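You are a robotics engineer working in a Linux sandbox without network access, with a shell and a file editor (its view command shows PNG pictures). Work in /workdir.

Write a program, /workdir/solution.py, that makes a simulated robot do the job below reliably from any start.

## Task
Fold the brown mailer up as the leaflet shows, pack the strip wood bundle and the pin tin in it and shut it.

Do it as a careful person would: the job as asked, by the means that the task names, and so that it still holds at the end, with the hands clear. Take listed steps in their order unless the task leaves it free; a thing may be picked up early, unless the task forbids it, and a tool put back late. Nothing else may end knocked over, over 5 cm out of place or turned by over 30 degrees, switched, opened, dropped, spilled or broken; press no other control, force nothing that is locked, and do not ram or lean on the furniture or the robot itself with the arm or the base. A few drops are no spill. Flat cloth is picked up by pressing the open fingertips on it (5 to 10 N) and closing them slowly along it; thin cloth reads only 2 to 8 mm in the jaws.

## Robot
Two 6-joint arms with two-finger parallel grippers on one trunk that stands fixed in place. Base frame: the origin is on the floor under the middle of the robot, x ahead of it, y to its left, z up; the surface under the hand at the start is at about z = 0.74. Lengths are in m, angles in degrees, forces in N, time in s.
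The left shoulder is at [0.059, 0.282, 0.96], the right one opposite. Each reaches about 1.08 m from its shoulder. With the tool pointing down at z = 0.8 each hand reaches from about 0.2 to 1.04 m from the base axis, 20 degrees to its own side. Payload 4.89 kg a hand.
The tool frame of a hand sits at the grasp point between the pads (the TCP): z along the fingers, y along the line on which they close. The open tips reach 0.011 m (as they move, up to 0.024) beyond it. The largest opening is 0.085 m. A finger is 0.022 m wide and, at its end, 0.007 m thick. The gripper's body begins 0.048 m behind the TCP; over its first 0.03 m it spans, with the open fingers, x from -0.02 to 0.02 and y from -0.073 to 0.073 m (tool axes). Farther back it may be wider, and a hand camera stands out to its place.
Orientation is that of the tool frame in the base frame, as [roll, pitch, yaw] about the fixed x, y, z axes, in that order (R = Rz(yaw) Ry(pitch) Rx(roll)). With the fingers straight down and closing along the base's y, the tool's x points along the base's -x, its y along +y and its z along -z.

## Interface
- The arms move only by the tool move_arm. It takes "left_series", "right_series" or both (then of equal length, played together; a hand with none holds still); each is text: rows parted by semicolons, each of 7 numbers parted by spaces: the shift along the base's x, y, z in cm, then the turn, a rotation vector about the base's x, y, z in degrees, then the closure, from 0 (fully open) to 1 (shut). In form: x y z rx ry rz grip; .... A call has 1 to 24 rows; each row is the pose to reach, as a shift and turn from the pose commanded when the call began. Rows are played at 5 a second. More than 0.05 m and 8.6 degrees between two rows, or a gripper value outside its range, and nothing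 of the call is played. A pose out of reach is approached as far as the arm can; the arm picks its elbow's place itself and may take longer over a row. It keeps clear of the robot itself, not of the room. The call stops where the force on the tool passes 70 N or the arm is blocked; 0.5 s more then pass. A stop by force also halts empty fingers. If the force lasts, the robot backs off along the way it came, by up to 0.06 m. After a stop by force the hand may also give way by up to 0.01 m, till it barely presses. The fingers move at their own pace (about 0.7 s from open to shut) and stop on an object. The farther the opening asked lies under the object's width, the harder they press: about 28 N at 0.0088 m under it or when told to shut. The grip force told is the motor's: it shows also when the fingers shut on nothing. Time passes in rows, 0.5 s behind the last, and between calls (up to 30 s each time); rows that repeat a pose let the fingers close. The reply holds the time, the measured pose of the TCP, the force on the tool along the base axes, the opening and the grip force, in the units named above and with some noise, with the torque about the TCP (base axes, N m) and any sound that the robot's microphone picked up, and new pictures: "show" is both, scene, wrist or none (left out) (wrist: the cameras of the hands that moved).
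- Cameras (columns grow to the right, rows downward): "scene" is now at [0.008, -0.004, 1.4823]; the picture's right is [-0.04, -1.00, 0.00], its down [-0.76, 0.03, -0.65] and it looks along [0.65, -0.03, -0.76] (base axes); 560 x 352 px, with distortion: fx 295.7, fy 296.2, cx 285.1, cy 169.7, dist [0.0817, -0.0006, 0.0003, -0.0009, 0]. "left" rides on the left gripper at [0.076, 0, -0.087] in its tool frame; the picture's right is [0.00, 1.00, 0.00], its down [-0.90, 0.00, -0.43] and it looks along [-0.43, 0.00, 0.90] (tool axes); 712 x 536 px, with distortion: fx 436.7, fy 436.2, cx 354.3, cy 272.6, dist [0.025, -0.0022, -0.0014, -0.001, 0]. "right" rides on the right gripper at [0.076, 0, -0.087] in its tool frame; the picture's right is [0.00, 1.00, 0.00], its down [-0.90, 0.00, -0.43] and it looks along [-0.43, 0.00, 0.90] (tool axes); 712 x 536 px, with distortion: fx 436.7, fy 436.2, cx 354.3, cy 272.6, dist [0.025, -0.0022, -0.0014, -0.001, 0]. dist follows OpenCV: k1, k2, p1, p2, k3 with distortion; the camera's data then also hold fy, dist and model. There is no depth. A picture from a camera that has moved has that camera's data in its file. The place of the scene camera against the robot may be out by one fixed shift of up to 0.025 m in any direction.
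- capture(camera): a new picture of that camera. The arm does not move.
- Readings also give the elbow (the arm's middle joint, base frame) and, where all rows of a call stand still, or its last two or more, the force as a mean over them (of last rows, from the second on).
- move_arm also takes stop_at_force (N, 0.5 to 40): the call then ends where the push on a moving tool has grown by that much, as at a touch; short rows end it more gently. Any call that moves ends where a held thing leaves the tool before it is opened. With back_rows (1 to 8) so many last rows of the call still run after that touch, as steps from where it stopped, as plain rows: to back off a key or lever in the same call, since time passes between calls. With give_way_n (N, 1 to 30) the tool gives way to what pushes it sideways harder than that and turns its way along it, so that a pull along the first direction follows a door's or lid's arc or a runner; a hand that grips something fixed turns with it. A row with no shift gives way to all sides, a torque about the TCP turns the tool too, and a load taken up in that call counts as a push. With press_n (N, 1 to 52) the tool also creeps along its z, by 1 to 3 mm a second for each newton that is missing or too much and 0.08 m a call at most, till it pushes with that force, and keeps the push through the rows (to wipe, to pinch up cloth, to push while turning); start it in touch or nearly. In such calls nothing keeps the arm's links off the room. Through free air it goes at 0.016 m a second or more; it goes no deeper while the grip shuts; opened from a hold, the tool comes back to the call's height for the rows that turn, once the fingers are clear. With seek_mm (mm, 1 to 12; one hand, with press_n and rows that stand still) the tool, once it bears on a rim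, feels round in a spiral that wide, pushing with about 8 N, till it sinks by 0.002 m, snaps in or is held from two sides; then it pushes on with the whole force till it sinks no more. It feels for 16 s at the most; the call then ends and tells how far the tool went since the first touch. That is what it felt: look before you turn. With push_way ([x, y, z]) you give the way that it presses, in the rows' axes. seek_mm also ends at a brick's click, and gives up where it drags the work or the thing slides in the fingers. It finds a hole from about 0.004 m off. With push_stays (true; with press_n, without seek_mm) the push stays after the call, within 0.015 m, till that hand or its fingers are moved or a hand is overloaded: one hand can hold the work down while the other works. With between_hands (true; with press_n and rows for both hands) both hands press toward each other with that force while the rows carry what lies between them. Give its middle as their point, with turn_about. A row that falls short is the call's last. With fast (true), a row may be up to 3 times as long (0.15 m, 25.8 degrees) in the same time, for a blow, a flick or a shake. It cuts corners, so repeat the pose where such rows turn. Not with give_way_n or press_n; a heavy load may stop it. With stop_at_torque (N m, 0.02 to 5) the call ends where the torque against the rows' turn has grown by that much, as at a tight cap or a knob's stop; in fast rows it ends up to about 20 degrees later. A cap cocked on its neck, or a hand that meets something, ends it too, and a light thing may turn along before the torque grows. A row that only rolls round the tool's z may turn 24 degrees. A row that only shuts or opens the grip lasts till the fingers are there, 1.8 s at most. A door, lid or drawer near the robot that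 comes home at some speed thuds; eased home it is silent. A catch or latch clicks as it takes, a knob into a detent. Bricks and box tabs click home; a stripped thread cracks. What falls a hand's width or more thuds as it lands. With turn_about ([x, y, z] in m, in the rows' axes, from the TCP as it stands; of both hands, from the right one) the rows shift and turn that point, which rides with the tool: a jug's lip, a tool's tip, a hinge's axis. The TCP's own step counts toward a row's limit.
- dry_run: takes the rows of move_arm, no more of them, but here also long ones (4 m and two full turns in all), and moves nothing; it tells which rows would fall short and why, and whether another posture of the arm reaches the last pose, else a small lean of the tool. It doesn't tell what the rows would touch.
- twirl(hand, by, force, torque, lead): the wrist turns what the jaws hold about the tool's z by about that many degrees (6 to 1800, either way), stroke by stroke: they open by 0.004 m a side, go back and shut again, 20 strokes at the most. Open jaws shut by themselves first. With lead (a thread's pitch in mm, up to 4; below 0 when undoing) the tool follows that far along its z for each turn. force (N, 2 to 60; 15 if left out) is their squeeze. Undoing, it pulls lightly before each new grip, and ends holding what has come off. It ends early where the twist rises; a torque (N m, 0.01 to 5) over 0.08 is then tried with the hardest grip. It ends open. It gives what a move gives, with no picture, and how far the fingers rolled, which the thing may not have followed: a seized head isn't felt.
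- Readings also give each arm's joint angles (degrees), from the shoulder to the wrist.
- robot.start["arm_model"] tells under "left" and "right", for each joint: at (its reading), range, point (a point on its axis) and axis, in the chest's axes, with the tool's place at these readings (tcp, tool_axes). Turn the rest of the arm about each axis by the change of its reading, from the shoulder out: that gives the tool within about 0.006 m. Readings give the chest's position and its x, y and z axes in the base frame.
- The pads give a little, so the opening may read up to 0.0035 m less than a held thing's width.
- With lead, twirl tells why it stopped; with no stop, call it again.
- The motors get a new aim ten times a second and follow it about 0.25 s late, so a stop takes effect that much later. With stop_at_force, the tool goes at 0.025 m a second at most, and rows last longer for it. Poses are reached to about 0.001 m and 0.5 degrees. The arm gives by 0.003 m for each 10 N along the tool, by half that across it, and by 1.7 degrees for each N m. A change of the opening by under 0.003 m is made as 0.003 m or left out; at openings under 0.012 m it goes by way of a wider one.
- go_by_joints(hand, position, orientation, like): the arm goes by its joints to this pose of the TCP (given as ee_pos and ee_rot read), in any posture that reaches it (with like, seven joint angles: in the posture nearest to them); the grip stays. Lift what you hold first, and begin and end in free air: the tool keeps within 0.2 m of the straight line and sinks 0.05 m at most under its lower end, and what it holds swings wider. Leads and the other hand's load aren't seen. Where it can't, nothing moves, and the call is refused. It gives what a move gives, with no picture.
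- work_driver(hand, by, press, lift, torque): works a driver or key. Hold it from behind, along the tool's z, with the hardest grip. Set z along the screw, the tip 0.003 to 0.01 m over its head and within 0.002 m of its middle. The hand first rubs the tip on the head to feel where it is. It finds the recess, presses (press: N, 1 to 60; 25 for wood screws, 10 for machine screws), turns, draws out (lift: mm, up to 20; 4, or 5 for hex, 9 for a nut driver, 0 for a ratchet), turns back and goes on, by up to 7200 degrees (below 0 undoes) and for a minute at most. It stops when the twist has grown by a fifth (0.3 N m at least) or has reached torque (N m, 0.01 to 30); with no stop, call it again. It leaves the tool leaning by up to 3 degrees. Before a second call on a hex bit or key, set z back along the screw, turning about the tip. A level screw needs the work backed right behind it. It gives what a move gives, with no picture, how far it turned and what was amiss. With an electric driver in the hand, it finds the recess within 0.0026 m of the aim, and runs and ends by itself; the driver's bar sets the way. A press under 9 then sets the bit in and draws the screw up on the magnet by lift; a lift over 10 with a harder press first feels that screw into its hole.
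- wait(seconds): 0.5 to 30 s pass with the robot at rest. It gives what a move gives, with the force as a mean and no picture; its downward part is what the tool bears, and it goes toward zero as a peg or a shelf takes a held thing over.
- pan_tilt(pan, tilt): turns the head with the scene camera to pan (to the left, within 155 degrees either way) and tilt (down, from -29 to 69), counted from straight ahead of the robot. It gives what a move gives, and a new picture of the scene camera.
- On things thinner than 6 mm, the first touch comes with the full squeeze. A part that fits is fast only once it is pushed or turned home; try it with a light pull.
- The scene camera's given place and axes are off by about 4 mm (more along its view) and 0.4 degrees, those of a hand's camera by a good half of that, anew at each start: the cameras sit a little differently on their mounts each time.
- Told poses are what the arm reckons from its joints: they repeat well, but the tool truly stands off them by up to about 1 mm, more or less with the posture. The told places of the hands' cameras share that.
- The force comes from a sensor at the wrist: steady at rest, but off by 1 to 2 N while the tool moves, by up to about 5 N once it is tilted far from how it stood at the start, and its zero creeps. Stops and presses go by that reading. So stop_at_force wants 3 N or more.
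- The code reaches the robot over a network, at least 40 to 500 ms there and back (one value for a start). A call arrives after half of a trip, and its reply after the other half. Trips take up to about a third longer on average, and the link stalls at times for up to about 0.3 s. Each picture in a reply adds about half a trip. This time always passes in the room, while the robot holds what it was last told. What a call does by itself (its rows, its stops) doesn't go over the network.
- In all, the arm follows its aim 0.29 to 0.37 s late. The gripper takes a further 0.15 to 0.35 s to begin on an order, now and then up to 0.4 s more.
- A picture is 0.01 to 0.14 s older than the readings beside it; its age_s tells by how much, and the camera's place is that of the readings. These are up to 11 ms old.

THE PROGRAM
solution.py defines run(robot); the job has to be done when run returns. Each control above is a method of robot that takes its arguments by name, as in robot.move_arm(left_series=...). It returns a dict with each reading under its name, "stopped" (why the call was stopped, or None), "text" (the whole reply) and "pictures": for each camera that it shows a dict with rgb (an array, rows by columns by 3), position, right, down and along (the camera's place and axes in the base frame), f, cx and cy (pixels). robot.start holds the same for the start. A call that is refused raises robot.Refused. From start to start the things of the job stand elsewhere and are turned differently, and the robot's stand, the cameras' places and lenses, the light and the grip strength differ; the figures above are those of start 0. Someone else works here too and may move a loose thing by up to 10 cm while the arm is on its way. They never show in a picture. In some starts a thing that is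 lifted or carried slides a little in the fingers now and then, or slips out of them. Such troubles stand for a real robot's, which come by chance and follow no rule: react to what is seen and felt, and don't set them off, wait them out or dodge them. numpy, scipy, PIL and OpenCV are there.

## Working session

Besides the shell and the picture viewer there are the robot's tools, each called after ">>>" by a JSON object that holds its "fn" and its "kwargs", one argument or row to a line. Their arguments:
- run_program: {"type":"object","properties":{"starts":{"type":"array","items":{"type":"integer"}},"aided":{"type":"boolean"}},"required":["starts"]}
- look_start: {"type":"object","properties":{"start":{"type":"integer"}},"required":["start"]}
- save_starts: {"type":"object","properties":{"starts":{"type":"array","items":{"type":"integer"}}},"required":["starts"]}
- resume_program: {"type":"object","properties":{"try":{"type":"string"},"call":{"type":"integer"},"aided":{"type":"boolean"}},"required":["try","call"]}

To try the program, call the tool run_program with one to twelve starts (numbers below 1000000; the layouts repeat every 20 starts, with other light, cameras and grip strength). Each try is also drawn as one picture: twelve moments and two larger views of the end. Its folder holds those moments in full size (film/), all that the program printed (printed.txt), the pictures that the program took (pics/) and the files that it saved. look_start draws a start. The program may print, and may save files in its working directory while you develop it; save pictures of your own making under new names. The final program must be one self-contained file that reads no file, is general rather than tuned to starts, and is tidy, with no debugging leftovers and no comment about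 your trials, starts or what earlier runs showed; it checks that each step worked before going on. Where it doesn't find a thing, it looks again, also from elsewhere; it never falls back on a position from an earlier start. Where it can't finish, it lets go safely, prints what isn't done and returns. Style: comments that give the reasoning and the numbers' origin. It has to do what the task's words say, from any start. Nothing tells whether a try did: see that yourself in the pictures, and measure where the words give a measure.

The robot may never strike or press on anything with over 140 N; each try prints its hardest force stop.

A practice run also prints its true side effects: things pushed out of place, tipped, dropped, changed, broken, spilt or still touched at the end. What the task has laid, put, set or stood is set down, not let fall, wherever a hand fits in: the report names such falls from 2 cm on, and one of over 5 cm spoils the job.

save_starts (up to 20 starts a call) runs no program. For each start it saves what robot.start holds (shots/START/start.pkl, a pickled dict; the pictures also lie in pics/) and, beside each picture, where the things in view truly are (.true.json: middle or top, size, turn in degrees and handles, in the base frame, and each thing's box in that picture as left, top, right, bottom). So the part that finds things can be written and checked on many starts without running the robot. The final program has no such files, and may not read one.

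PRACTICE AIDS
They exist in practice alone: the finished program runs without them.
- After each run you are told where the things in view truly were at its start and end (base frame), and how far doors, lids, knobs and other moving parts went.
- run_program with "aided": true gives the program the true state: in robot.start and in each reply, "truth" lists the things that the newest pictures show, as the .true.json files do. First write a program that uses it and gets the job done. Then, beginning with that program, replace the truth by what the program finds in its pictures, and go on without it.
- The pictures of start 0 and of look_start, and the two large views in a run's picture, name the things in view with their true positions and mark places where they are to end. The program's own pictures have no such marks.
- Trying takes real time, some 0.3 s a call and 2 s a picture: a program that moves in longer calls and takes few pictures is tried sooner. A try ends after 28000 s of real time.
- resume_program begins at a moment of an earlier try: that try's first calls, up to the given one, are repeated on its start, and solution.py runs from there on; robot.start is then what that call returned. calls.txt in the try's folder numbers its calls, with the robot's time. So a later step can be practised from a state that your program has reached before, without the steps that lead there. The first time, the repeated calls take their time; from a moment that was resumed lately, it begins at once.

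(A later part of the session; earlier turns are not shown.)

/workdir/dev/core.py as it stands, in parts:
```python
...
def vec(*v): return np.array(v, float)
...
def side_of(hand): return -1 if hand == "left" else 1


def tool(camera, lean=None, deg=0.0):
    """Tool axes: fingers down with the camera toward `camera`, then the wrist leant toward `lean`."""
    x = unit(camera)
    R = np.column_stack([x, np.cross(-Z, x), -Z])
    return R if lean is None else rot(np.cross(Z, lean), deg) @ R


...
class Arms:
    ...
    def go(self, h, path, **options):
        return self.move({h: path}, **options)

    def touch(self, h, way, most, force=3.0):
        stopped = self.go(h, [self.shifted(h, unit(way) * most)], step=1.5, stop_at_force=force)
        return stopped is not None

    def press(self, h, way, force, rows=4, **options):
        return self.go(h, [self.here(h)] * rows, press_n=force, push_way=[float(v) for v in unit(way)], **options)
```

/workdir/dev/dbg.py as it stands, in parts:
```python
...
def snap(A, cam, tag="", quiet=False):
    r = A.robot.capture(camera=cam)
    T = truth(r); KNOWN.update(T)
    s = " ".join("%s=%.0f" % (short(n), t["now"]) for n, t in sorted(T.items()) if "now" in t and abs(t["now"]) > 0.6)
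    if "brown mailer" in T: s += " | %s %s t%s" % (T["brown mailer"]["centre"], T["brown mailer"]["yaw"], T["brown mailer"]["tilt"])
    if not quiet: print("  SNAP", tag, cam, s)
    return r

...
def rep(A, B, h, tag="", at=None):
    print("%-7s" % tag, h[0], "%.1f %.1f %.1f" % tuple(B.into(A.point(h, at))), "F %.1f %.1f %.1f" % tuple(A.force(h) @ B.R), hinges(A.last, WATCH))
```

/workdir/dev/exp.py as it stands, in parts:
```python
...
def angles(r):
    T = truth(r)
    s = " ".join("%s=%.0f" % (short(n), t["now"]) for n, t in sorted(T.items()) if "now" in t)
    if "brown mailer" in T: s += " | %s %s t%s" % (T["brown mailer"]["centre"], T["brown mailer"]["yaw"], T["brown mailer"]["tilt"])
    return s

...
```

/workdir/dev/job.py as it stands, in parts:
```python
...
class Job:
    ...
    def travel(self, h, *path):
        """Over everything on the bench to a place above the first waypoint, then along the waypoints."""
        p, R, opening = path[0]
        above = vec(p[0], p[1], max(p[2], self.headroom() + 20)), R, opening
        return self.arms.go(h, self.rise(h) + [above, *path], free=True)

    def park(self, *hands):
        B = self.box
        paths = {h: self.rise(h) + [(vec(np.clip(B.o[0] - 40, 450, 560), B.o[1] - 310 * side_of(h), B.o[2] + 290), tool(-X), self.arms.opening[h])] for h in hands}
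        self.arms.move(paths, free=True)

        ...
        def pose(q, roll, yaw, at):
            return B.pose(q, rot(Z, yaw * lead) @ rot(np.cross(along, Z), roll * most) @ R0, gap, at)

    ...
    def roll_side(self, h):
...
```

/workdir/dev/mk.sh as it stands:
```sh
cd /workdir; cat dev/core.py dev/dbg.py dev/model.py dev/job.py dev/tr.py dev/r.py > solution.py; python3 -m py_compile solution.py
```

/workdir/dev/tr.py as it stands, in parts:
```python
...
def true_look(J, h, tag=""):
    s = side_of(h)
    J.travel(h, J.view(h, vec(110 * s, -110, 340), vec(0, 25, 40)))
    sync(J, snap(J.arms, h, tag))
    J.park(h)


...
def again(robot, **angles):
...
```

```bash
cd /workdir; cat dev/job.py dev/tr.py dev/r.py
```

```text
# ---------------------------------------------------------------- folding
def corners(opening, fingers=(-1, 1)):
    """Corners of the finger ends in tool axes, counted from the middle between them."""
    g = opening / 2
    return vec(*[(x, s * y, z) for x in (-11, 11) for s in fingers for y, z in ((g, 0), (g + 6.5, 0), (g + 12.5, -5))])


class Edge:
    """A free edge of the flat blank by which the panel `name` is raised, with the fingers' insides at a and b."""

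    def __init__(self, name, a, b, camera):
        self.hinge, self.out, _ = crease(name, {})
        a, b = vec(*a, HALF), vec(*b, HALF)
        self.middle, self.along, self.gap = (a + b) / 2, unit(a - b), np.linalg.norm(a - b)
        self.normal = self.outward(self.along)
        self.length = np.dot(self.middle - self.hinge, self.out) / np.dot(self.normal, self.out)
        self.camera = camera
        self.at = vec(-11 * camera, 0, reach(self.gap))

    def outward(self, along):
        normal = unit(np.cross(along, Z))
        return normal * np.sign(np.dot(normal, self.out))

    def turn(self, angle):
        return rot(np.cross(self.out, Z), angle)

    def axes(self, angle, lean):
        along = self.turn(angle) @ self.along
        normal = self.outward(along)
        up = unit(Z - along * along[2])
        x, z = self.camera * (normal * cos(lean) - up * sin(lean)), -(up * cos(lean) + normal * sin(lean))
        return np.column_stack([x, np.cross(z, x), z])

    def behind(self, box, angle, depth, lean):
        """Waypoint with the fingers' flat sides against the outer face of the panel, `depth` short of its edge."""
        S, R = self.turn(angle), self.axes(angle, lean)
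        down = R[:, 2] if np.dot(R[:, 2], S[:, 2]) < 0 else -S @ self.normal
        return box.pose(self.hinge + S @ (self.middle - self.hinge - HALF * Z) + depth * down, R, self.gap, self.at)


class Job:
    def __init__(self, robot):
        self.arms = Arms(robot)
        self.box = None
        self.angles = {}

    # -- getting about
    def headroom(self):
        """A height at which the finger ends pass over the mailer as it now stands."""
        tops = [(vec(*[(u, v, HALF) for u, v in PANELS[name][3]]) @ R.T + t)[:, 2].max() for name, (R, t) in placed(self.angles).items()]
        return self.box.o[2] + max(*tops, 62) + 35

    def rise(self, h):
        A = self.arms
        gain = self.headroom() - A.point(h)[2]
        return [A.shifted(h, gain * Z)] if gain > 0 else [A.here(h)]

    def travel(self, h, *path):
        """Over everything on the bench to a place above the first waypoint, then along the waypoints."""
        p, R, opening = path[0]
        above = vec(p[0], p[1], max(p[2], self.headroom() + 20)), R, opening
        return self.arms.go(h, self.rise(h) + [above, *path], free=True)

    def park(self, *hands):
        B = self.box
        paths = {h: self.rise(h) + [(vec(np.clip(B.o[0] - 40, 450, 560), B.o[1] - 310 * side_of(h), B.o[2] + 290), tool(-X), self.arms.opening[h])] for h in hands}
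        self.arms.move(paths, free=True)

    def hold(self, h, u, v, R, force=25, z=2 * HALF):
        A, B = self.arms, self.box
        foot = vec(u, v, z - (corners(0) @ R.T)[:, 2].min())
        self.travel(h, B.pose(foot + 90 * Z, R), B.pose(foot + 7 * Z, R))
        A.touch(h, -Z, 12, 4)
        A.press(h, -Z, force, push_stays=True)
        rep(A, B, h, "hold")

    def let_go(self, h):
        """The working hand leaves, then the one that holds."""
        self.park(h)
        self.park(other(h))

    def view(self, h, place, target):
        """Waypoint from which the hand's camera at `place` has `target` in the part of its picture that the fingers leave free."""
        sight = np.asarray(target, float) - place
        back = -unit(sight * [1, 1, 0])
        tilt = math.degrees(math.acos(-unit(sight)[2])) - 13
        return self.box.pose(place, tool(back, back, tilt), 85, at=(76, 0, -87))

    def get_under(self, h, edge, rise, steps, push):
        A, B = self.arms, self.box
        R0, gap, out, along = edge.axes(0, 0), edge.gap, edge.normal, edge.along
        half = gap / 2 + 6.5
        lead = math.degrees(2.2 / (2 * half)) * np.cross(out, along)[2]
        most = math.degrees(math.asin(0.9 * rise / (2 * half)))

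        def pose(q, roll, yaw, at):
            return B.pose(q, rot(Z, yaw * lead) @ rot(np.cross(along, Z), roll * most) @ R0, gap, at)

        def arc(z):
            return z * Z + (math.sqrt(edge.length ** 2 - z ** 2) + HALF * z / edge.length - edge.length) * out

        q, at = edge.middle * [1, 1, 0] + half * along, edge.at + R0.T @ (half * along)
        self.travel(h, *[pose(q + 7 * out + z * Z, 0, 1, at) for z in (60, 5)])
        floor = B.into(A.point(h, at))[2] + 0.5 if A.touch(h, -Z, 8) else 0.0
        q = q + floor * Z
        A.go(h, [pose(q + 7 * out, 0, 1, at)])
        way = -B.R @ out
        if not A.touch(h, way, 14, 3):
            return None
        A.press(h, way, push, 6)
        print("floor %.1f" % floor); rep(A, B, h, "edge", at)
        q = q + out * np.dot(B.into(A.aim[h][0] + A.aim[h][1] @ at) - q, out)
        path, height, k = [], 0.0, 1
        for _ in range(steps):
            path += [pose(q + arc(height + t * rise) - arc(height), k * t, k, at) for t in np.linspace(0.2, 1, 5)]
            q, height = q + arc(height + rise) - arc(height), height + rise
            path += [pose(q, k, k * t, at) for t in (0.5, 0)]
            at = at + R0.T @ (2 * half * (Z * math.tan(math.radians(most)) - k * along))
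            q, k = B.into(path[-1][0] + path[-1][1] @ at), -k
            path += [pose(q, -k * roll, k * yaw, at) for roll, yaw in ((1, 0.5), (1, 1), (0.67, 1), (0.33, 1), (0, 1))]
        A.go(h, path + [pose(q, 0, 0, at)] * 4, press_n=push, push_way=list(way))
        angle, depth = math.degrees(math.asin(height / edge.length)), edge.at[2] - at[2]
        offset = A.aim[h][0] - edge.behind(B, angle, depth, 0)[0] - 0.22 * push * way
        rep(A, B, h, "walked", edge.at); print("   angle %.1f depth %.1f offset" % (angle, depth), (offset @ B.R).round(1))
        return angle, depth, offset

    def against(self, name, angles, shift, radius, R):
        """Waypoint with the shut fingers' ends against a panel's outer face, `radius` from its crease."""
        point, out, inward = crease(name, {**self.angles, **angles})
        return self.box.pose(point + shift + radius * out - (HALF + (corners(0) @ R.T @ inward).max()) * inward, R)

    def spot(self, name, u, v):
        """Where a point of the flat blank now is, in the box frame."""
        R, t = placed(self.angles)[name]
        return t + R @ vec(u, v, HALF)

    def front_wall(self, h):
        A, B, s = self.arms, self.box, side_of(h)
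        self.hold(other(h), 8 * s, 22, rot(V, -25 * s) @ tool(-V, V, 10), 38)
        edge = Edge("front", (57 * s, -112.3), (27 * s, -112.3), 1)

        def at(angle, depth=7, offset=0):
            p, R, opening = edge.behind(B, angle, np.interp(angle, (10, 40, 70, 120), (depth, 7, 12, 7)), np.interp(angle, (60, 110), (0, 12)))
            return p + offset * np.interp(angle, (50, 100), (1, 0)) + B.R @ U * s * np.interp(angle, (40, 120), (0, 20)), R, opening

        start, *grip = self.angles.get("front", 0) - 15,
        if start > 20:
            self.travel(h, at(start))
        else:
            start, *grip = self.get_under(h, edge, 6, 2, 9)
        A.go(h, [at(a, *grip) for a in np.arange(start + 4, 40, 4)]); rep(A, B, h, "40")
        A.go(h, [at(a, *grip) for a in np.arange(43, 167, 7)] + [at(167)]); rep(A, B, h, "167")
        A.press(h, B.R @ crease("front", {"front": 160})[2], 28, 6)
        rep(A, self.box, h, "folded")
        A.go(h, [at(a) for a in range(155, 60, -12)])
        self.angles["front"] = 87

    def pull(self, h, by):
        A, B, R = self.arms, self.box, tool(-V, V, 8)
        self.travel(h, B.pose(vec(0, -28, 9), R))
        A.go(h, [B.pose(vec(0, -39 - by, 9), R), B.pose(vec(0, -32 - by, 9), R)], step=8)
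        self.box = Frame(B.out(-by * V), B.yaw)

    def hold_for_back(self, h):
        self.hold(h, 0, -18, tool(-V, -V, 15), 38)

    def lift_back(self, h):
        A, B, s = self.arms, self.box, side_of(h)
        edge = Edge("back", (100 * s, 199.6), (126.5 * s, 190.5), -1)
        start, depth, offset = self.get_under(h, edge, 11, 2, 8)

        def at(angle):
            p, R, opening = edge.behind(B, angle, depth + np.interp(angle, (12, 40, 80), (0, -4, 0)), 0)
            k = np.interp(angle, (32, 58), (0, 1))
            S = rot(B.R @ V, 14 * k * s)
            return p + (R - S @ R) @ edge.at + offset * np.interp(angle, (50, 100), (1, 0)) + B.R @ vec(7 * k * s, 0, -3 * k), S @ R, opening

        A.go(h, [at(a) for a in np.arange(start + 2, 21, 2)]); rep(A, B, h, "20", edge.at)
        A.go(h, [at(a) for a in np.arange(23, 45, 3)]); rep(A, B, h, "44", edge.at)
        A.go(h, [at(a) for a in np.arange(50, 107, 7)]); rep(A, B, h, "106", edge.at)
        A.go(h, [at(a) for a in range(96, 30, -12)]); rep(A, B, h, "40", edge.at)
        A.go(h, [A.shifted(h, B.R @ U * 45 * s)]); rep(A, B, h, "off", edge.at)
        self.angles.update(back=50, lid=5)

    def back_wall(self, h):
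        A, B, s = self.arms, self.box, side_of(h)

        def axes(lean):
            return rot(V, 22 * s) @ tool(s * U, V, lean)

        def at(angle):
            return self.against("back", {"back": angle}, 25 * s * U, 51, axes(np.interp(angle, (40, 110), (38, 46))))

        def free(v, z, lean):
            return B.pose(vec(25 * s, v, z), axes(lean))

        end = self.spot("flap", 0, 266.5)
        start = max(30, self.angles["back"] - 15)
        self.travel(h, free(min(end[1] + 72, 285), 60, 0))
        rep(A, B, h, "down")
        A.go(h, [free(150, 20, 25), at(start)], step=15); rep(A, B, h, "corner")
        A.go(h, [at(a) for a in np.arange(start + 6, 100, 7)]); rep(A, B, h, "100")
        A.go(h, [at(a) for a in np.arange(105, 168, 6)] + [at(168)]); rep(A, B, h, "168")
        A.press(h, B.R @ crease("back", {"back": 160})[2], 32, 8)
        rep(A, B, h, "folded"); rep(A, B, other(h), "holder")
        A.go(h, [at(a) for a in range(155, 60, -12)] + [free(160, 20, 25), free(250, 50, 0)], step=20)
        self.angles.update(back=87, lid=-40)

    def hold_inside(self, h):
        s = side_of(h)
        self.hold(h, 48 * s, -4, tool(s * U, s * U, 12))

    def ear(self, h, wall):
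        A, B, s = self.arms, self.box, side_of(h)
        name, k = "%s %s ear" % (h, wall), 1 if wall == "front" else -1
        shift = 17 * crease(wall, self.angles)[1]

        def axes(angle):
            return rot(Z, k * s * np.interp(angle, (0, 160), (-5, 15))) @ tool(-V, s * U, np.interp(angle, (0, 90), (42 if k > 0 else 52, 42)))

        def at(angle):
            return self.against(name, {name: angle}, shift, 33, axes(angle))

        rest = self.angles.get(name, 0)
        start = max(rest - 30, 5)
        point, out, _ = crease(name, self.angles)
        first = at(start) if rest > 35 else B.pose(point + shift + 47.5 * out - 12 * s * U - k * (20 + max(rest, 0)) * V, axes(0))
        self.travel(h, backed(first, 70), first); rep(A, B, h, "at ear")
        A.go(h, [at(a) for a in np.arange(start, 166, 11)] + [at(166)] * 2, step=12)
        rep(A, B, h, "folded")
        A.go(h, [at(a) for a in range(150, 50, -15)] + [backed(at(55), 70)]); rep(A, B, h, "left")
        self.angles[name] = 88

    def stand_wall(self, h, wall):
        A, B, s = self.arms, self.box, side_of(h)
        k = 1 if wall == "back" else -1
        R = rot(Z, -s * np.interp(k, (-1, 1), (-10, 36))) @ tool(-V, s * U, 52)

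        def at(angle, u=93):
            point, up, inward = crease(wall, {wall: angle})
            return B.pose(point + u * s * U + 28 * up - HALF * inward, R, 0, (11 * k, 0, reach(0) - 13))

        self.travel(h, backed(at(58, 118), 60), at(58, 118), at(58))
        A.go(h, [at(a) for a in (70, 80, 88, 95, 95)]); rep(A, B, h, wall)
        A.go(h, [at(a) for a in (92, 89, 86, 83, 80, 77, 72, 62)] + [at(58, 118), backed(at(58, 118), 60)]); rep(A, B, h, "left")

    def lift_side(self, h):
        A, B, s = self.arms, self.box, side_of(h)
        edge = Edge(h + " outer", (222.5 * s, -20), (222.5 * s, 20), 1)
        start, depth, offset = self.get_under(h, edge, 11, 2, 5)

        def at(angle):
            p, R, opening = edge.behind(B, angle, np.interp(angle, (start, 40, 80), (depth, 12, 20)), np.interp(angle, (start, 18, 55, 90), (0, 30, 30, 15)))
            return p + offset * np.interp(angle, (50, 100), (1, 0)), R, opening

        A.go(h, [at(a) for a in np.arange(start + 2, 21, 2)]); rep(A, B, h, "20", edge.at)
        A.go(h, [at(a) for a in np.arange(23, 45, 3)]); rep(A, B, h, "44", edge.at)
        A.go(h, [at(a) for a in np.arange(50, 93, 6)]); rep(A, B, h, "92", edge.at)
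        A.go(h, [at(a) for a in range(80, 15, -10)]); rep(A, B, h, "20", edge.at)
        self.angles.update({h + " outer": 40, h + " top": 3, h + " inner": 3})

    def roll_side(self, h):
        A, B, s = self.arms, self.box, side_of(h)
        R, out = tool(-V), s * U

        def at(outer, roll):
            top = min(roll / 2 + max(roll - 60, 0) / 2, 90)
            point, along, inward = crease(h + " inner", {h + " outer": outer, h + " top": top, h + " inner": roll - top})
            if outer + roll < 90:
                pad = point + 59 * along - 16 * Z + 15 * out
            else:
                ends = vec((0, 0, 0), (-6.5 * s, 0, 0), (-12.5 * s, 0, 5))
                pad = point + 44 * along - (HALF + (ends @ inward).max()) * inward
            opening = 64 if roll <= 90 else 96.9 + np.interp(roll, (90, 125, 180), (14, 2, 0)) - s * pad[0]
            return B.pose(pad * [1, 0, 1] + opening / 2 * out - 6 * V, R, opening)

        outer, roll = self.angles[h + " outer"], self.angles[h + " top"] + self.angles[h + " inner"]
        end = self.spot(h + " inner", 222.5 * s, 0)
        self.travel(h, B.pose(end + 58 * out - 20 * Z - 6 * V, R, 64)); rep(A, B, h, "start")
        A.go(h, [at(outer + (90 - outer) * k, roll + (40 - roll) * k) for k in np.linspace(0, 1, 12)], step=12); rep(A, B, h, "up")
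        A.go(h, [at(90, roll) for roll in range(50, 91, 8)]); rep(A, B, h, "90")
        A.go(h, [at(90, roll) for roll in range(96, 133, 6)]); rep(A, B, h, "132")
        A.go(h, [at(90, roll) for roll in range(138, 169, 6)]); rep(A, B, h, "168")
        p, _, opening = at(90, 180)
        A.go(h, [at(90, 174), (p, B.R @ R, opening - 1.5)] + [(p, B.R @ R, opening - 1.5)] * 3); rep(A, B, h, "180"); print(A.gap(h), A.last[h + "_finger_force"])
        A.go(h, [A.here(h, 30)] * 2); rep(A, B, h, "open")
        self.angles.update({h + " outer": 90, h + " top": 90, h + " inner": 90})

    def wing(self, h):
        A, B, s = self.arms, self.box, side_of(h)
        name = h + " wing"
        up = crease("lid", self.angles)[1]
        tilt = rot(U, -0.8 * math.degrees(math.atan2(up[1], up[2])))

        def at(angle):
            return self.against(name, {name: angle}, 40 * up, 32, tilt @ rot(Z, -s * np.interp(angle, (0, 160), (-12, 12))) @ tool(-V, s * U, 45))

        start = self.angles.get(name, 0) - 25
        self.travel(h, backed(at(start), 70), at(start)); rep(A, B, h, "at wing")
        A.go(h, [at(a) for a in np.arange(start + 10, 90, 11)], step=12); rep(A, B, h, "90")
        A.go(h, [at(a) for a in np.arange(95, 180, 11)] + [at(180)] * 2, step=12)
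        rep(A, B, h, "folded")
        A.go(h, [at(a) for a in range(165, 50, -15)] + [backed(at(55), 70)]); rep(A, B, h, "left")
        self.angles[name] = 88

    def flap(self, h):
        A, B, s = self.arms, self.box, side_of(h)

        def at(lid, fold, opening, radius=18):
            point, out, _ = crease("flap", {**self.angles, "lid": lid, "flap": fold})
            return B.pose(point + 38 * s * U + radius * out, np.column_stack([s * U, np.cross(-out, s * U), -out]), opening)

        lid, fold = self.angles["lid"], self.angles.get("flap", 0)
        back = 42 - self.angles["back"]
        self.travel(h, at(lid, fold, 40, 75), at(lid, fold, 40, 22))
        A.go(h, [at(lid, fold, 0)] * 2); rep(A, B, h, "grip"); print(A.gap(h))
        A.go(h, [at(lid + (back - lid) * k, fold + (108 - fold) * k, 0) for k in np.linspace(0, 1, 16)] + [at(back, 108, 0)]); rep(A, B, h, "folded")
        A.go(h, [at(back + (lid - back) * k, 108 - 50 * k, 0) for k in np.linspace(0, 1, 8)]); rep(A, B, h, "back")
        A.go(h, [at(lid, 58, 40)] * 2 + [at(lid, 58, 40, 80)]); rep(A, B, h, "left")
        self.angles["flap"] = 55


def backed(waypoint, by):
    """The waypoint, drawn back along the fingers."""
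    p, R, opening = waypoint
    return p - by * R[:, 2], R, opening


def sync(J, r=None):
    KNOWN.update(truth(r or J.arms.last))
    J.box = true_frame()
    for n, t in KNOWN.items():
        if "now" in t: J.angles[n.replace(" wall", "").replace("lid wing", "wing").replace("tuck ", "")] = t["now"]


def true_look(J, h, tag=""):
    s = side_of(h)
    J.travel(h, J.view(h, vec(110 * s, -110, 340), vec(0, 25, 40)))
    sync(J, snap(J.arms, h, tag))
    J.park(h)


def begin(robot):
    J = Job(robot)
    KNOWN.update(truth(robot.start))
    sync(J, snap(J.arms, "scene"))
    J.park(*HANDS)
    return J


def again(robot, **angles):
    J = Job(robot)
    J.angles.update(angles)
    KNOWN.update(truth(robot.start))
    sync(J, snap(J.arms, "scene"))
    for h in HANDS:
        if J.arms.opening[h] < 3: J.arms.opening[h] = 0
    KNOWN.update(truth(robot.wait(seconds=0.5)))
    sync(J)
    return J

def run(robot):
    global WATCH
    J = again(robot, front=77, back=71, lid=-35)
    J.arms.opening["right"] = 0
    WATCH = ("left", "front wall", "back wall")
    J.stand_wall("left", "back"); J.stand_wall("left", "front")
    J.lift_side("left")
    J.roll_side("left")
    print([l for l in J.arms.last["text"].split("\n") if "sound" in l])
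    J.park("left")
    true_look(J, "left")
```

```bash
cd /workdir; ls runs | tail -8; ls runs/026_start4 runs/026_start4/*/ | head -60; cat runs/026_start4/printed.txt; tail -30 runs/026_start4/calls.txt | cut -c1-200; cat dev/mont.py dev/vis.py dev/chk.py dev/fake.py
```

```text
020_start4
021_start14
021_start4
022_start4
023_start4
024_start4
025_start4
026_start4
runs/026_start4:
calls.txt
film
film.png
pics
printed.txt
solution.py
trace.pkl

runs/026_start4/film/:
00_112s.png
01_120s.png
02_136s.png
03_144s.png
04_154s.png
05_177s.png
06_188s.png
07_207s.png
08_218s.png
09_230s.png
10_257s.png
11_267s.png

runs/026_start4/pics/:
100_scene.json
100_scene.png
133_left.json
133_left.png
  SNAP  scene BW=71 FW=77 LBE=81 LFE=85 LID=-35 RBE=84 RFE=82 RLW=3 | [0.638, -0.138, 0.741] -91.0 t0
back    l -92.0 67.6 21.0 F -4.0 4.7 0.0 BW=88 FW=77 LBE=81 LFE=85 LLW=-7
left    l -154.2 54.9 53.1 F -0.9 -0.2 0.0 BW=76 FW=77 LBE=81 LFE=85 LLW=-1
front   l -84.6 -63.8 21.2 F -0.8 -1.8 0.3 BW=76 FW=93 LBE=81 LFE=85
left    l -155.8 -72.1 52.9 F -1.2 1.2 0.3 BW=76 FW=88 LBE=81 LFE=85
floor 1.2
edge    l -222.3 -26.5 0.5 F -5.8 -1.3 1.1 BW=76 FW=88
walked  l -220.3 0.5 2.7 F -3.3 0.6 -0.2 BW=76 FW=88 LFE=85 LIW=6 LOW=3 LWT=6
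   angle 10.0 depth 20.2 offset [-0.1 -0.   1.2]
20      l -205.4 0.1 29.1 F -1.1 1.0 -0.9 BW=76 FW=88 LBE=81 LFE=85 LIW=8 LOW=12 LWT=8
44      l -180.7 -0.2 78.0 F -1.7 0.3 -0.7 BW=76 FW=88 LBE=81 LFE=85 LIW=8 LOW=36 LWT=9
92      l -92.5 -0.1 108.3 F -1.5 0.2 -0.4 BW=76 FW=87 LBE=89 LFE=89 LIW=6 LLW=-1 LOW=87 LWT=7
20      l -205.6 0.2 29.5 F -1.0 0.1 0.1 BW=76 FW=87 LBE=81 LFE=85 LIW=1 LOW=40 LWT=1
start   l -244.8 -5.9 67.2 F -0.2 -0.3 -0.3 BW=76 FW=87 LIW=1 LOW=40 LWT=1
up      l -102.5 -5.8 107.2 F -2.1 0.1 0.5 BW=76 FW=87 LBE=90 LFE=90 LIW=14 LLW=-1 LOW=90 LWT=24
90      l -77.4 -6.2 68.0 F -0.9 0.6 1.6 BW=76 FW=87 LBE=94 LFE=90 LIW=33 LLW=-1 LOW=90 LWT=56
132     l -76.2 -6.0 34.1 F 0.4 0.3 2.2 BW=76 FW=87 LBE=94 LFE=89 LIW=64 LLW=-1 LOW=90 LWT=68
168     l -86.9 -5.7 23.5 F -1.2 -1.3 8.9 BW=76 FW=87 LBE=90 LFE=89 LIW=103 LLW=-1 LOW=89 LWT=61
180     l -90.7 -5.5 21.0 F 2.9 -0.4 5.2 BW=76 FW=87 LBE=90 LFE=90 LIW=115 LLW=-1 LOW=90 LWT=60
12.5 11.4
open    l -90.4 -5.6 22.2 F 1.4 -0.8 0.7 BW=77 FW=87 LBE=89 LFE=89 LIW=108 LLW=-1 LOW=89 LWT=55
[]
  SNAP  left BW=77 FW=87 LBE=81 LFE=85 LOW=51 LID=-36 RBE=84 RFE=82 RLW=3 | [0.639, -0.138, 0.741] -91.0 t0
72 193.2 s capture
73 194.3 s wait
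74 198.2 s move_arm
75 199.9 s move_arm
76 202.8 s move_arm
77 206.9 s move_arm
78 208.7 s move_arm
79 211.6 s move_arm
80 216.7 s move_arm
81 218.4 s move_arm
82 219.3 s move_arm
83 221.5 s move_arm
84 223.4 s move_arm
85 228.9 s move_arm
86 230.4 s move_arm
87 232.2 s move_arm
88 234.5 s move_arm
89 236.8 s move_arm
90 238.9 s move_arm
91 243.8 s move_arm
92 249.1 s move_arm
93 251.1 s move_arm
94 253.2 s move_arm
95 255.1 s move_arm
96 256.8 s move_arm
97 258.7 s move_arm
98 261.9 s move_arm
99 264.4 s move_arm
100 264.4 s capture
101 266.8 s move_arm
import sys,glob,os
from PIL import Image, ImageDraw
import numpy as np
# usage: mont.py run pattern[,pattern] [scale] [cols]
run=sorted(glob.glob(f'/workdir/runs/{sys.argv[1]}*'))[-1]
fs=[]
for p in sys.argv[2].split(','):
    fs+=sorted(glob.glob(f'{run}/pics/{p}.png'))
fs=[f for f in fs if not os.path.basename(f).startswith('000')]
sc=float(sys.argv[3]) if len(sys.argv)>3 else 0.7
cols=int(sys.argv[4]) if len(sys.argv)>4 else 3
w,h=int(712*sc),int(536*sc)
W=Image.new('RGB',(w*min(cols,len(fs)),h*((len(fs)+cols-1)//cols)))
for i,f in enumerate(fs):
    im=Image.open(f).convert('RGB')
    if 'scene' not in f: im=im.rotate(180)
    im=Image.fromarray((255*(np.array(im)/255.)**0.7).astype(np.uint8)).resize((w,h),Image.LANCZOS)
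    ImageDraw.Draw(im).text((3,3),os.path.basename(f),fill=(255,255,0))
    W.paste(im,((i%cols)*w,(i//cols)*h))
W.save('/workdir/tmp/a.png'); print(W.size,[os.path.basename(f) for f in fs])
import json, numpy as np, cv2
from PIL import Image
def load(f):
    d=json.load(open(f.replace('.png','.json')))
    for k in ('position','right','down','along','dist'): d[k]=np.array(d[k],float)
    d['rgb']=np.array(Image.open(f).convert('RGB'))
    return d
def project(pic,P):
    P=np.asarray(P,float)-pic['position']
    z=P@pic['along']; x=P@pic['right']/z; y=P@pic['down']/z
    k1,k2,p1,p2,k3=pic['dist']; r2=x*x+y*y; k=1+r2*(k1+r2*(k2+r2*k3))
    u=x*k+2*p1*x*y+p2*(r2+2*x*x); v=y*k+p1*(r2+2*y*y)+2*p2*x*y
    return np.stack([pic['f']*u+pic['cx'],pic['fy']*v+pic['cy']],-1)
def rect(pic,c,yaw,xr,yr,res,z):
    a=np.radians(yaw); ex=np.array([np.cos(a),np.sin(a),0]); ey=np.array([-np.sin(a),np.cos(a),0])
    xs=np.arange(xr[0],xr[1],res); ys=np.arange(yr[1],yr[0],-res)
    P=np.array([c[0],c[1],z])+xs[None,:,None]*ex+ys[:,None,None]*ey
    uv=project(pic,P).astype(np.float32)
    return cv2.remap(pic['rgb'],uv[...,0],uv[...,1],cv2.INTER_CUBIC)
# offline clearance + kinematics
import pickle, json, sys
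exec(open('/workdir/dev/core.py').read()); exec(open('/workdir/dev/model.py').read())
def grip_boxes(o):
    zt=reach(o); g=o/2; Bx=[]
    def box(n,x,y,z): Bx.append((n,np.eye(3),vec(np.mean(x),np.mean(y),np.mean(z)),vec(np.ptp(x),np.ptp(y),np.ptp(z))/2))
    for s in (-1,1):
        box('tip',(-11,11),(s*g,s*(g+6.5)),(zt-5,zt)); box('fing',(-11,11),(s*g,s*(g+12.5)),(zt-39,zt-5))
        a=vec(0,s*(g+12.5),zt-39); b=vec(0,s*(62+11*o/85),-65); d=unit(b-a); n=np.cross(X,d); n*=-np.sign(n[1]*s)
        Bx.append(('link',np.column_stack([X,n,d]),(a+b)/2+7*n,vec(16,7,np.linalg.norm(b-a)/2)))
    box('knuckle',(-16,16),(-62-8*o/85,62+8*o/85),(-85,-65)); box('palm',(-20,20),(-37,37),(-100,-48)); box('base',(-35,35),(-35,35),(-260,-100))
    box('box',(-56,-34),(-22,22),(-122,-82)); box('cam',(63,98),(-18,18),(-116,-83)); box('brk',(30,70),(-15,15),(-125,-105))
    return Bx
def sdf(P,pose):
    p,R,o=pose; Q=(P-p)@R; out={}
    for n,S,c,h in grip_boxes(o):
        d=np.abs((Q-c)@S)-h; v=np.linalg.norm(np.maximum(d,0),axis=1)+np.minimum(d.max(1),0)
        out[n]=np.minimum(out.get(n,1e9),v)
    return out
def grip_pts(pose):
    p,R,o=pose; P=[]
    for n,S,c,h in grip_boxes(o):
        g=np.stack(np.meshgrid(*[np.linspace(-x,x,max(2,int(x/3))) for x in h]),-1).reshape(-1,3); P.append(g@S.T+c)
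    return np.concatenate(P)@R.T+p
FLAT={}
for n,(_,_,_,ol) in PANELS.items():
    ol=np.array(ol,np.float32); lo,hi=ol.min(0),ol.max(0)
    g=[(a,b) for a in np.arange(lo[0],hi[0],3) for b in np.arange(lo[1],hi[1],3) if cv2.pointPolygonTest(ol,(float(a),float(b)),False)>=0]
    for a,b in zip(ol,np.roll(ol,-1,0)): g+=list(np.linspace(a,b,int(np.linalg.norm(b-a)/1.5)+2))
    FLAT[n]=np.c_[np.array(g),np.full(len(g),HALF)]
def clear(pose,angles,oth=None,lim=8):
    res=[]
    for n,(R,t) in placed(angles).items():
        d={k:v.min()-HALF for k,v in sdf(FLAT[n]@R.T+t,pose).items()}
        ks=[k for k in d if d[k]<lim]
        if ks: res.append(n+':'+','.join('%s%.0f'%(k,d[k]) for k in ks))
    G=grip_pts(pose)
    if G[:,2].min()<lim: res.append('floor%.0f'%G[:,2].min())
    if oth is not None:
        d={k:v.min() for k,v in sdf(G,oth).items()}; k=min(d,key=d.get); res.append('other %s%.0f'%(k,d[k]))
    return ' | '.join(res)
AM=pickle.load(open('/workdir/shots/0/start.pkl','rb'))['arm_model']
def fk(h,q):
    m=AM[h]; R=np.eye(3); t=np.zeros(3); pts=[]; axs=[]
    for i in range(7):
        p=1000*vec(*m['point'][i])+[0,0,960]; a=vec(*m['axis'][i]); pts.append(R@p+t); axs.append(R@a)
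        if i==2: continue
        S=rot(a,q[i]-m['at'][i]); t=t+R@(p-S@p); R=R@S
    return R@(1000*vec(*m['tcp'])+[0,0,960])+t, R@np.array(m['tool_axes']).T, np.array(pts), np.array(axs)
def ik(h,p,R,q=None):
    q=vec(*AM[h]['at']) if q is None else q.copy()
    for it in range(200):
        c,S,pts,axs=fk(h,q); e=np.r_[(p-c)/300,Rot.from_matrix(R@S.T).as_rotvec()]
        if np.abs(e).max()<1e-4: break
        if np.linalg.norm(e)>.2: e*=.2/np.linalg.norm(e)
        J=np.r_[np.cross(axs,c-pts).T/300,axs.T]
        q+=np.degrees(J.T@np.linalg.solve(J@J.T+1e-4*np.eye(6),e))
    return q,np.abs(e).max()<1e-3
def layouts():
    for i in range(20):
        m=[t for t in json.load(open(f'/workdir/shots/{i}/pics/000_scene.true.json'))['things'] if t['name']=='brown mailer'][0]
        yield i,Frame([1000*m['centre'][0],1000*m['centre'][1],740],m['yaw'])
def caps(h,q):
    c,S,P,A=fk(h,q); a1=A[1]
    e2=P[3]+a1*np.dot(P[4]-P[3],a1); 
    return [(P[3],P[4],45),(P[4],P[5],50),(P[5],P[6],50),(P[5],P[5]+unit(P[5]-P[6])*40,45),(P[6]-S[:,2]*30,c-S[:,2]*110,42)]
def capd(Ca,Cb):
    t=np.linspace(0,1,15)[:,None]
    return min(np.linalg.norm((a+(b-a)*t)[:,None]-(c+(d-c)*t)[None],axis=2).min()-r-s for a,b,r in Ca for c,d,s in Cb)
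def kin(tag,poses):
    """poses: hand -> pose in the box frame"""
    Q={h:[] for h in poses}; D=[]; low=[]; bad=[]
    for i,B in layouts():
        C={}
        for h,(p,R,o) in poses.items():
            q,ok=ik(h,B.out(p),B.R@R); Q[h].append(q); C[h]=caps(h,q)
            rg=np.array(AM[h]['range'])
            if not ok or ((q<rg[:,0]+5)|(q>rg[:,1]-5))[[0,1,3,4,5,6]].any() or abs(sin(q[5]))<.2: bad.append((i,h[0],q.round().astype(int).tolist()))
            low.append((min(min(a[2],b[2])-r for a,b,r in C[h][:4])-740,i))
        if len(C)==2: D.append((capd(C['left'],C['right']),i))
    print(tag,' '.join('%s j4 %.0f..%.0f j5 %.0f..%.0f j6 %.0f..%.0f j7 %.0f..%.0f'%(h[0],*np.c_[np.min(q,0),np.max(q,0)][3:].ravel()) for h,q in Q.items()),'low %.0f@%d'%min(low),'arms %.0f@%d'%min(D) if D else '',bad[:3],len(bad))
O=Frame([0,0,0],0)
# offline replay of Job code on all layouts: reach, joint limits, arm clearance
exec(open('/workdir/dev/chk.py').read())
def rep(*a, **k): pass
def DEBUG_call(*a): pass
import builtins
_src=open('/workdir/dev/job.py').read().replace('print(','(lambda *a: 0)(')
exec(_src)
class FakeArms(Arms):
    def __init__(self):
        self.aim={h:(fk(h,vec(*AM[h]['at']))[0],fk(h,vec(*AM[h]['at']))[1]) for h in HANDS}
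        self.opening={h:85. for h in HANDS}; self.carrying=False; self.log=[]; self.tag=''
        self.last={h+'_finger_force':0 for h in HANDS}
    def pose(self,h): return self.aim[h]
    def force(self,h): return np.zeros(3)
    def gap(self,h): return self.opening[h]
    def play(self,plans,free,options):
        for i in range(len(next(iter(plans.values())))):
            for h,rows in plans.items():
                p,R,self.opening[h]=rows[i]; self.aim[h]=p,R
            self.log.append((self.tag,{h:(*self.aim[h],self.opening[h]) for h in HANDS},tuple(plans)))
    def touch(self,h,way,most,force=3):
        self.go(h,[self.shifted(h,unit(way)*most*.56)]); return True
def fakejob(B):
    J=Job.__new__(Job); J.arms=FakeArms(); J.box=B; J.angles={}; return J
def wrist_margin(h,q):
    return q[3]
def check(script,which=range(20),every=2):
    worst={}
    for i,B in layouts():
        if i not in which: continue
        J=fakejob(B); J.arms.tag='park'; J.park(*HANDS); script(J)
        q={h:vec(*AM[h]['at']) for h in HANDS}; C={h:caps(h,q[h]) for h in HANDS}
        for k,(tag,poses,moved) in enumerate(J.arms.log):
            if k%every and k+1<len(J.arms.log) and J.arms.log[k+1][2]==moved: continue
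            W=worst.setdefault(tag,{})
            def note(key,val): W.setdefault(key,{}); W[key][i]=min(W[key].get(i,1e9),val)
            for h in moved:
                qq,ok=ik(h,*poses[h][:2],q[h])
                if not ok: note('elbow',-1); continue
                q[h]=qq; C[h]=caps(h,qq); rg=np.array(AM[h]['range'])
                note('elbow',abs(qq[3])); note('limit',np.minimum(qq-rg[:,0],rg[:,1]-qq)[[0,1,4,5,6]].min())
                note('sing',math.degrees(math.asin(abs(sin(qq[5])))))
                note('low',min(min(a[2],b[2])-r for a,b,r in C[h][:4])-740)
            note('arms',capd(C['left'],C['right']))
    for tag,W in worst.items():
        print('%-12s'%tag,' '.join('%s %s'%(k,','.join('%.0f@%d'%(v,i) for i,v in sorted(d.items(),key=lambda x:x[1])[:3 if k=='elbow' else 1])) for k,d in W.items()))
def worker(J):
    return min(HANDS,key=lambda h:np.linalg.norm(J.box.out(vec(112*side_of(h),196,0))[:2]-vec(60,-420*side_of(h))))
```

View /workdir/start0/pics/000_scene.png

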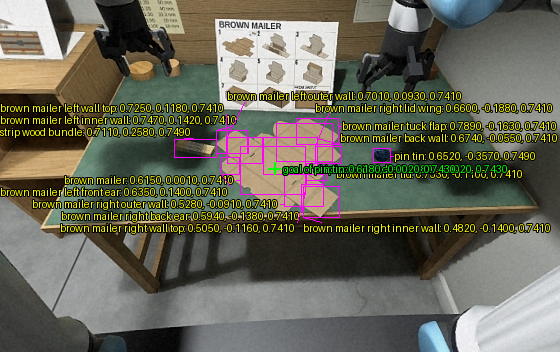

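View /workdir/runs/026_start4/pics/133_left.png

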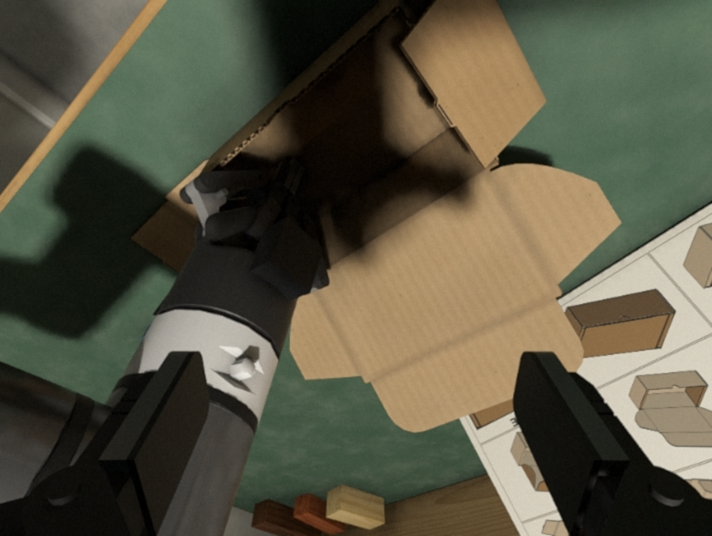

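View /workdir/runs/026_start4/film.png

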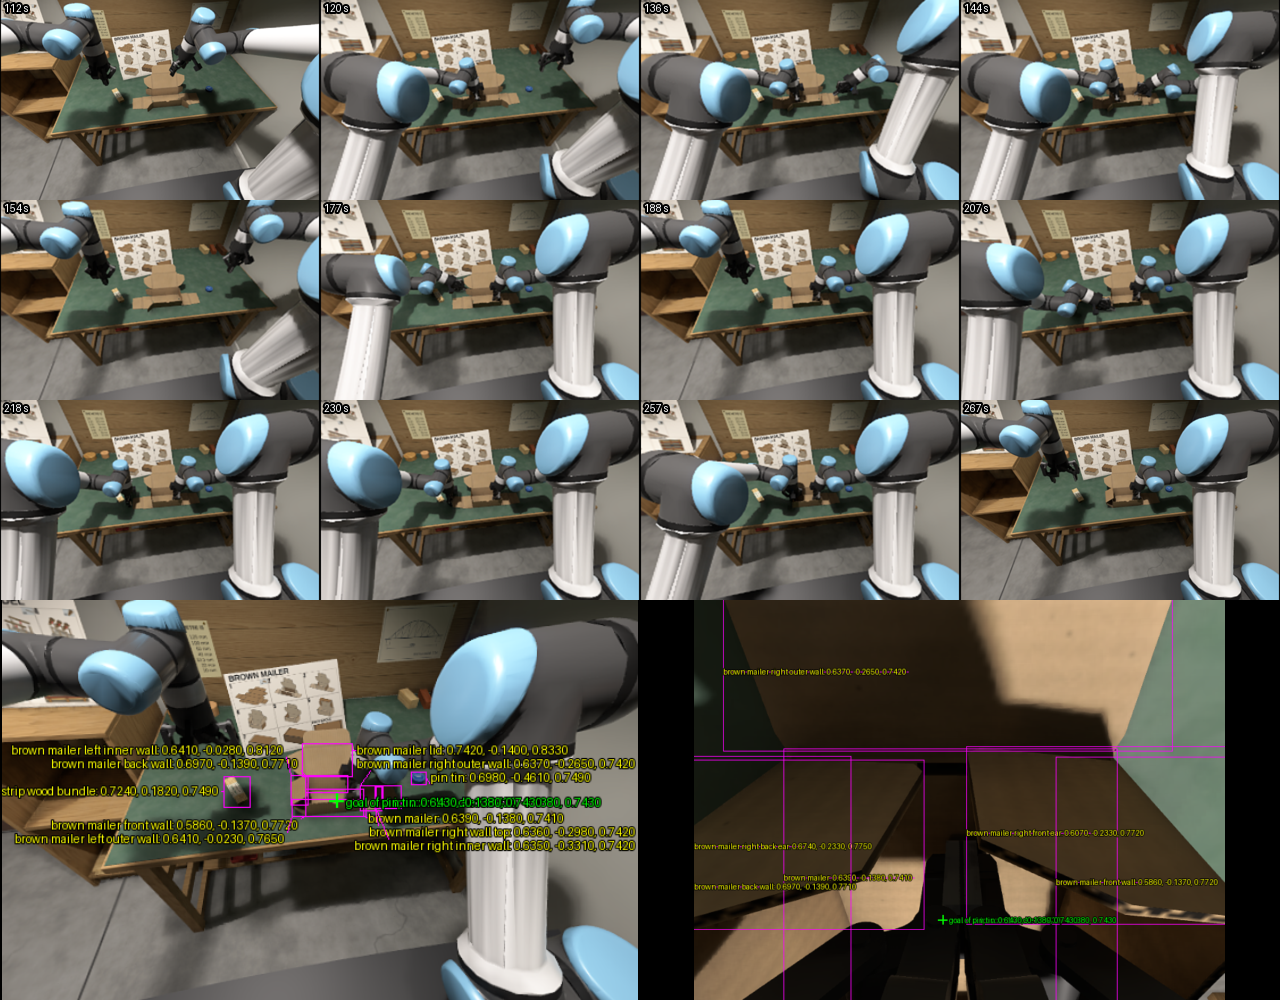

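```bash
cd /workdir; python3 - <<'E'
s=open('dev/job.py').read()
s=s.replace('''    def lift_side(self, h):''','''    def hold_ears(self, h):
        A, B, s = self.arms, self.box, side_of(h)

        def at(v, above=-1.5):
            return B.pose(vec(96 * s, 0, 59.9 - 0.64 * max(29 - v, 0) + above), tool(s * U), 2 * v - 13)

        self.travel(h, at(33, 40), at(33, 8))
        A.touch(h, -Z, 12, 3); rep(A, B, h, "on ears")
        A.go(h, [at(v) for v in np.arange(31.4, 23, -1.6)]); rep(A, B, h, "half")
        A.go(h, [at(v) for v in np.arange(21.8, 13, -1.6)]); rep(A, B, h, "shut")
        A.press(h, -Z, 14, push_stays=True); rep(A, B, h, "held")
        self.angles.update(front=90, back=90)

    def lift_side(self, h):''')
open('dev/job.py','w').write(s)
E
cat > dev/r.py <<'E'

def run(robot):
    global WATCH
    J = again(robot, front=77, back=71, lid=-35)
    J.arms.opening["right"] = 0
    J.angles.update({"left outer": 40, "left top": 3, "left inner": 3})
    J.park("left")
    WATCH = ("right", "front wall", "back wall")
    J.hold_ears("right")
    snap(J.arms, "right")
    snap(J.arms, "left")
    WATCH = ("left", "front wall", "back wall")
    J.roll_side("left")
    J.park("left")
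    true_look(J, "left")
E
sh dev/mk.sh; grep -n "86 \|85 \|84 " runs/024_start4/calls.txt; tail -20 runs/024_start4/printed.txt
```

```text
84:84 227.5 s move_arm
85:85 227.6 s capture
86:86 229.9 s move_arm
at ear  r 118.4 103.0 14.2 F -2.0 1.2 0.6 BW=81 FW=80 LBE=-38 LFE=-39 RBE=-38
folded  r 63.5 33.6 21.5 F -0.6 -1.1 0.5 BW=80 FW=80 LBE=-38 LFE=-39 RBE=163 RFE=82
left    r 172.4 32.5 69.9 F -2.2 0.7 0.4 BW=80 FW=80 LBE=-38 LFE=-39 RBE=84 RFE=82
hold    r 48.2 -3.5 4.6 F -0.4 -6.2 23.4 BW=80 FW=80 LBE=-38 LFE=-39 RBE=84 RFE=82
at ear  l -116.7 -105.3 10.3 F -1.5 0.2 0.2 BW=80 FW=80 LFE=-39 RBE=84 RFE=82
folded  l -64.0 -34.4 20.6 F -2.0 1.7 0.6 BW=80 FW=78 LBE=-38 LFE=165 RBE=84 RFE=82
left    l -169.4 -33.4 71.8 F -0.9 0.3 0.2 BW=80 FW=77 LFE=85 RBE=84 RFE=82
at ear  l -117.7 103.8 11.4 F -1.5 0.5 0.2 BW=80 FW=77 LBE=-38 RBE=84 RFE=82
folded  l -64.7 34.5 21.4 F -2.3 -0.4 0.0 BW=72 FW=77 LBE=157 LFE=85 RBE=84 RFE=82
left    l -172.4 34.1 69.7 F -1.3 0.7 -0.1 BW=71 FW=77 LBE=81 LFE=85 RBE=84 RFE=82
  SNAP  left BW=71 FW=77 LBE=81 LFE=85 LID=-35 RBE=84 RFE=82 RLW=3 | [0.638, -0.138, 0.741] -91.0 t0
floor 1.0
edge    l -222.6 -26.0 0.9 F -5.6 0.8 -0.5 BW=71 FW=77
walked  l -220.0 0.8 3.1 F -5.7 0.7 0.5 BW=71 FW=77 LBE=81 LIW=6 LOW=3 LWT=7
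   angle 10.0 depth 20.2 offset [ 0.5 -0.   1. ]
20      l -205.4 0.4 28.9 F -1.0 0.7 -0.7 BW=71 FW=77 LBE=81 LFE=85 LIW=8 LOW=12 LWT=8
44      l -180.3 -0.1 78.1 F -1.6 1.0 -0.5 BW=71 FW=77 LBE=81 LFE=85 LIW=8 LOW=36 LWT=9
92      l -92.8 0.3 108.4 F -1.2 0.2 0.7 BW=71 FW=77 LBE=88 LFE=89 LIW=6 LOW=87 LWT=7
20      l -205.8 0.1 28.8 F -1.1 0.6 0.1 BW=71 FW=77 LBE=81 LFE=85 LIW=1 LOW=40 LWT=1
  SNAP  left BW=71 FW=77 LBE=81 LFE=85 LOW=40 LID=-35 RBE=84 RFE=82 RLW=3 | [0.638, -0.138, 0.741] -91.0 t0
```

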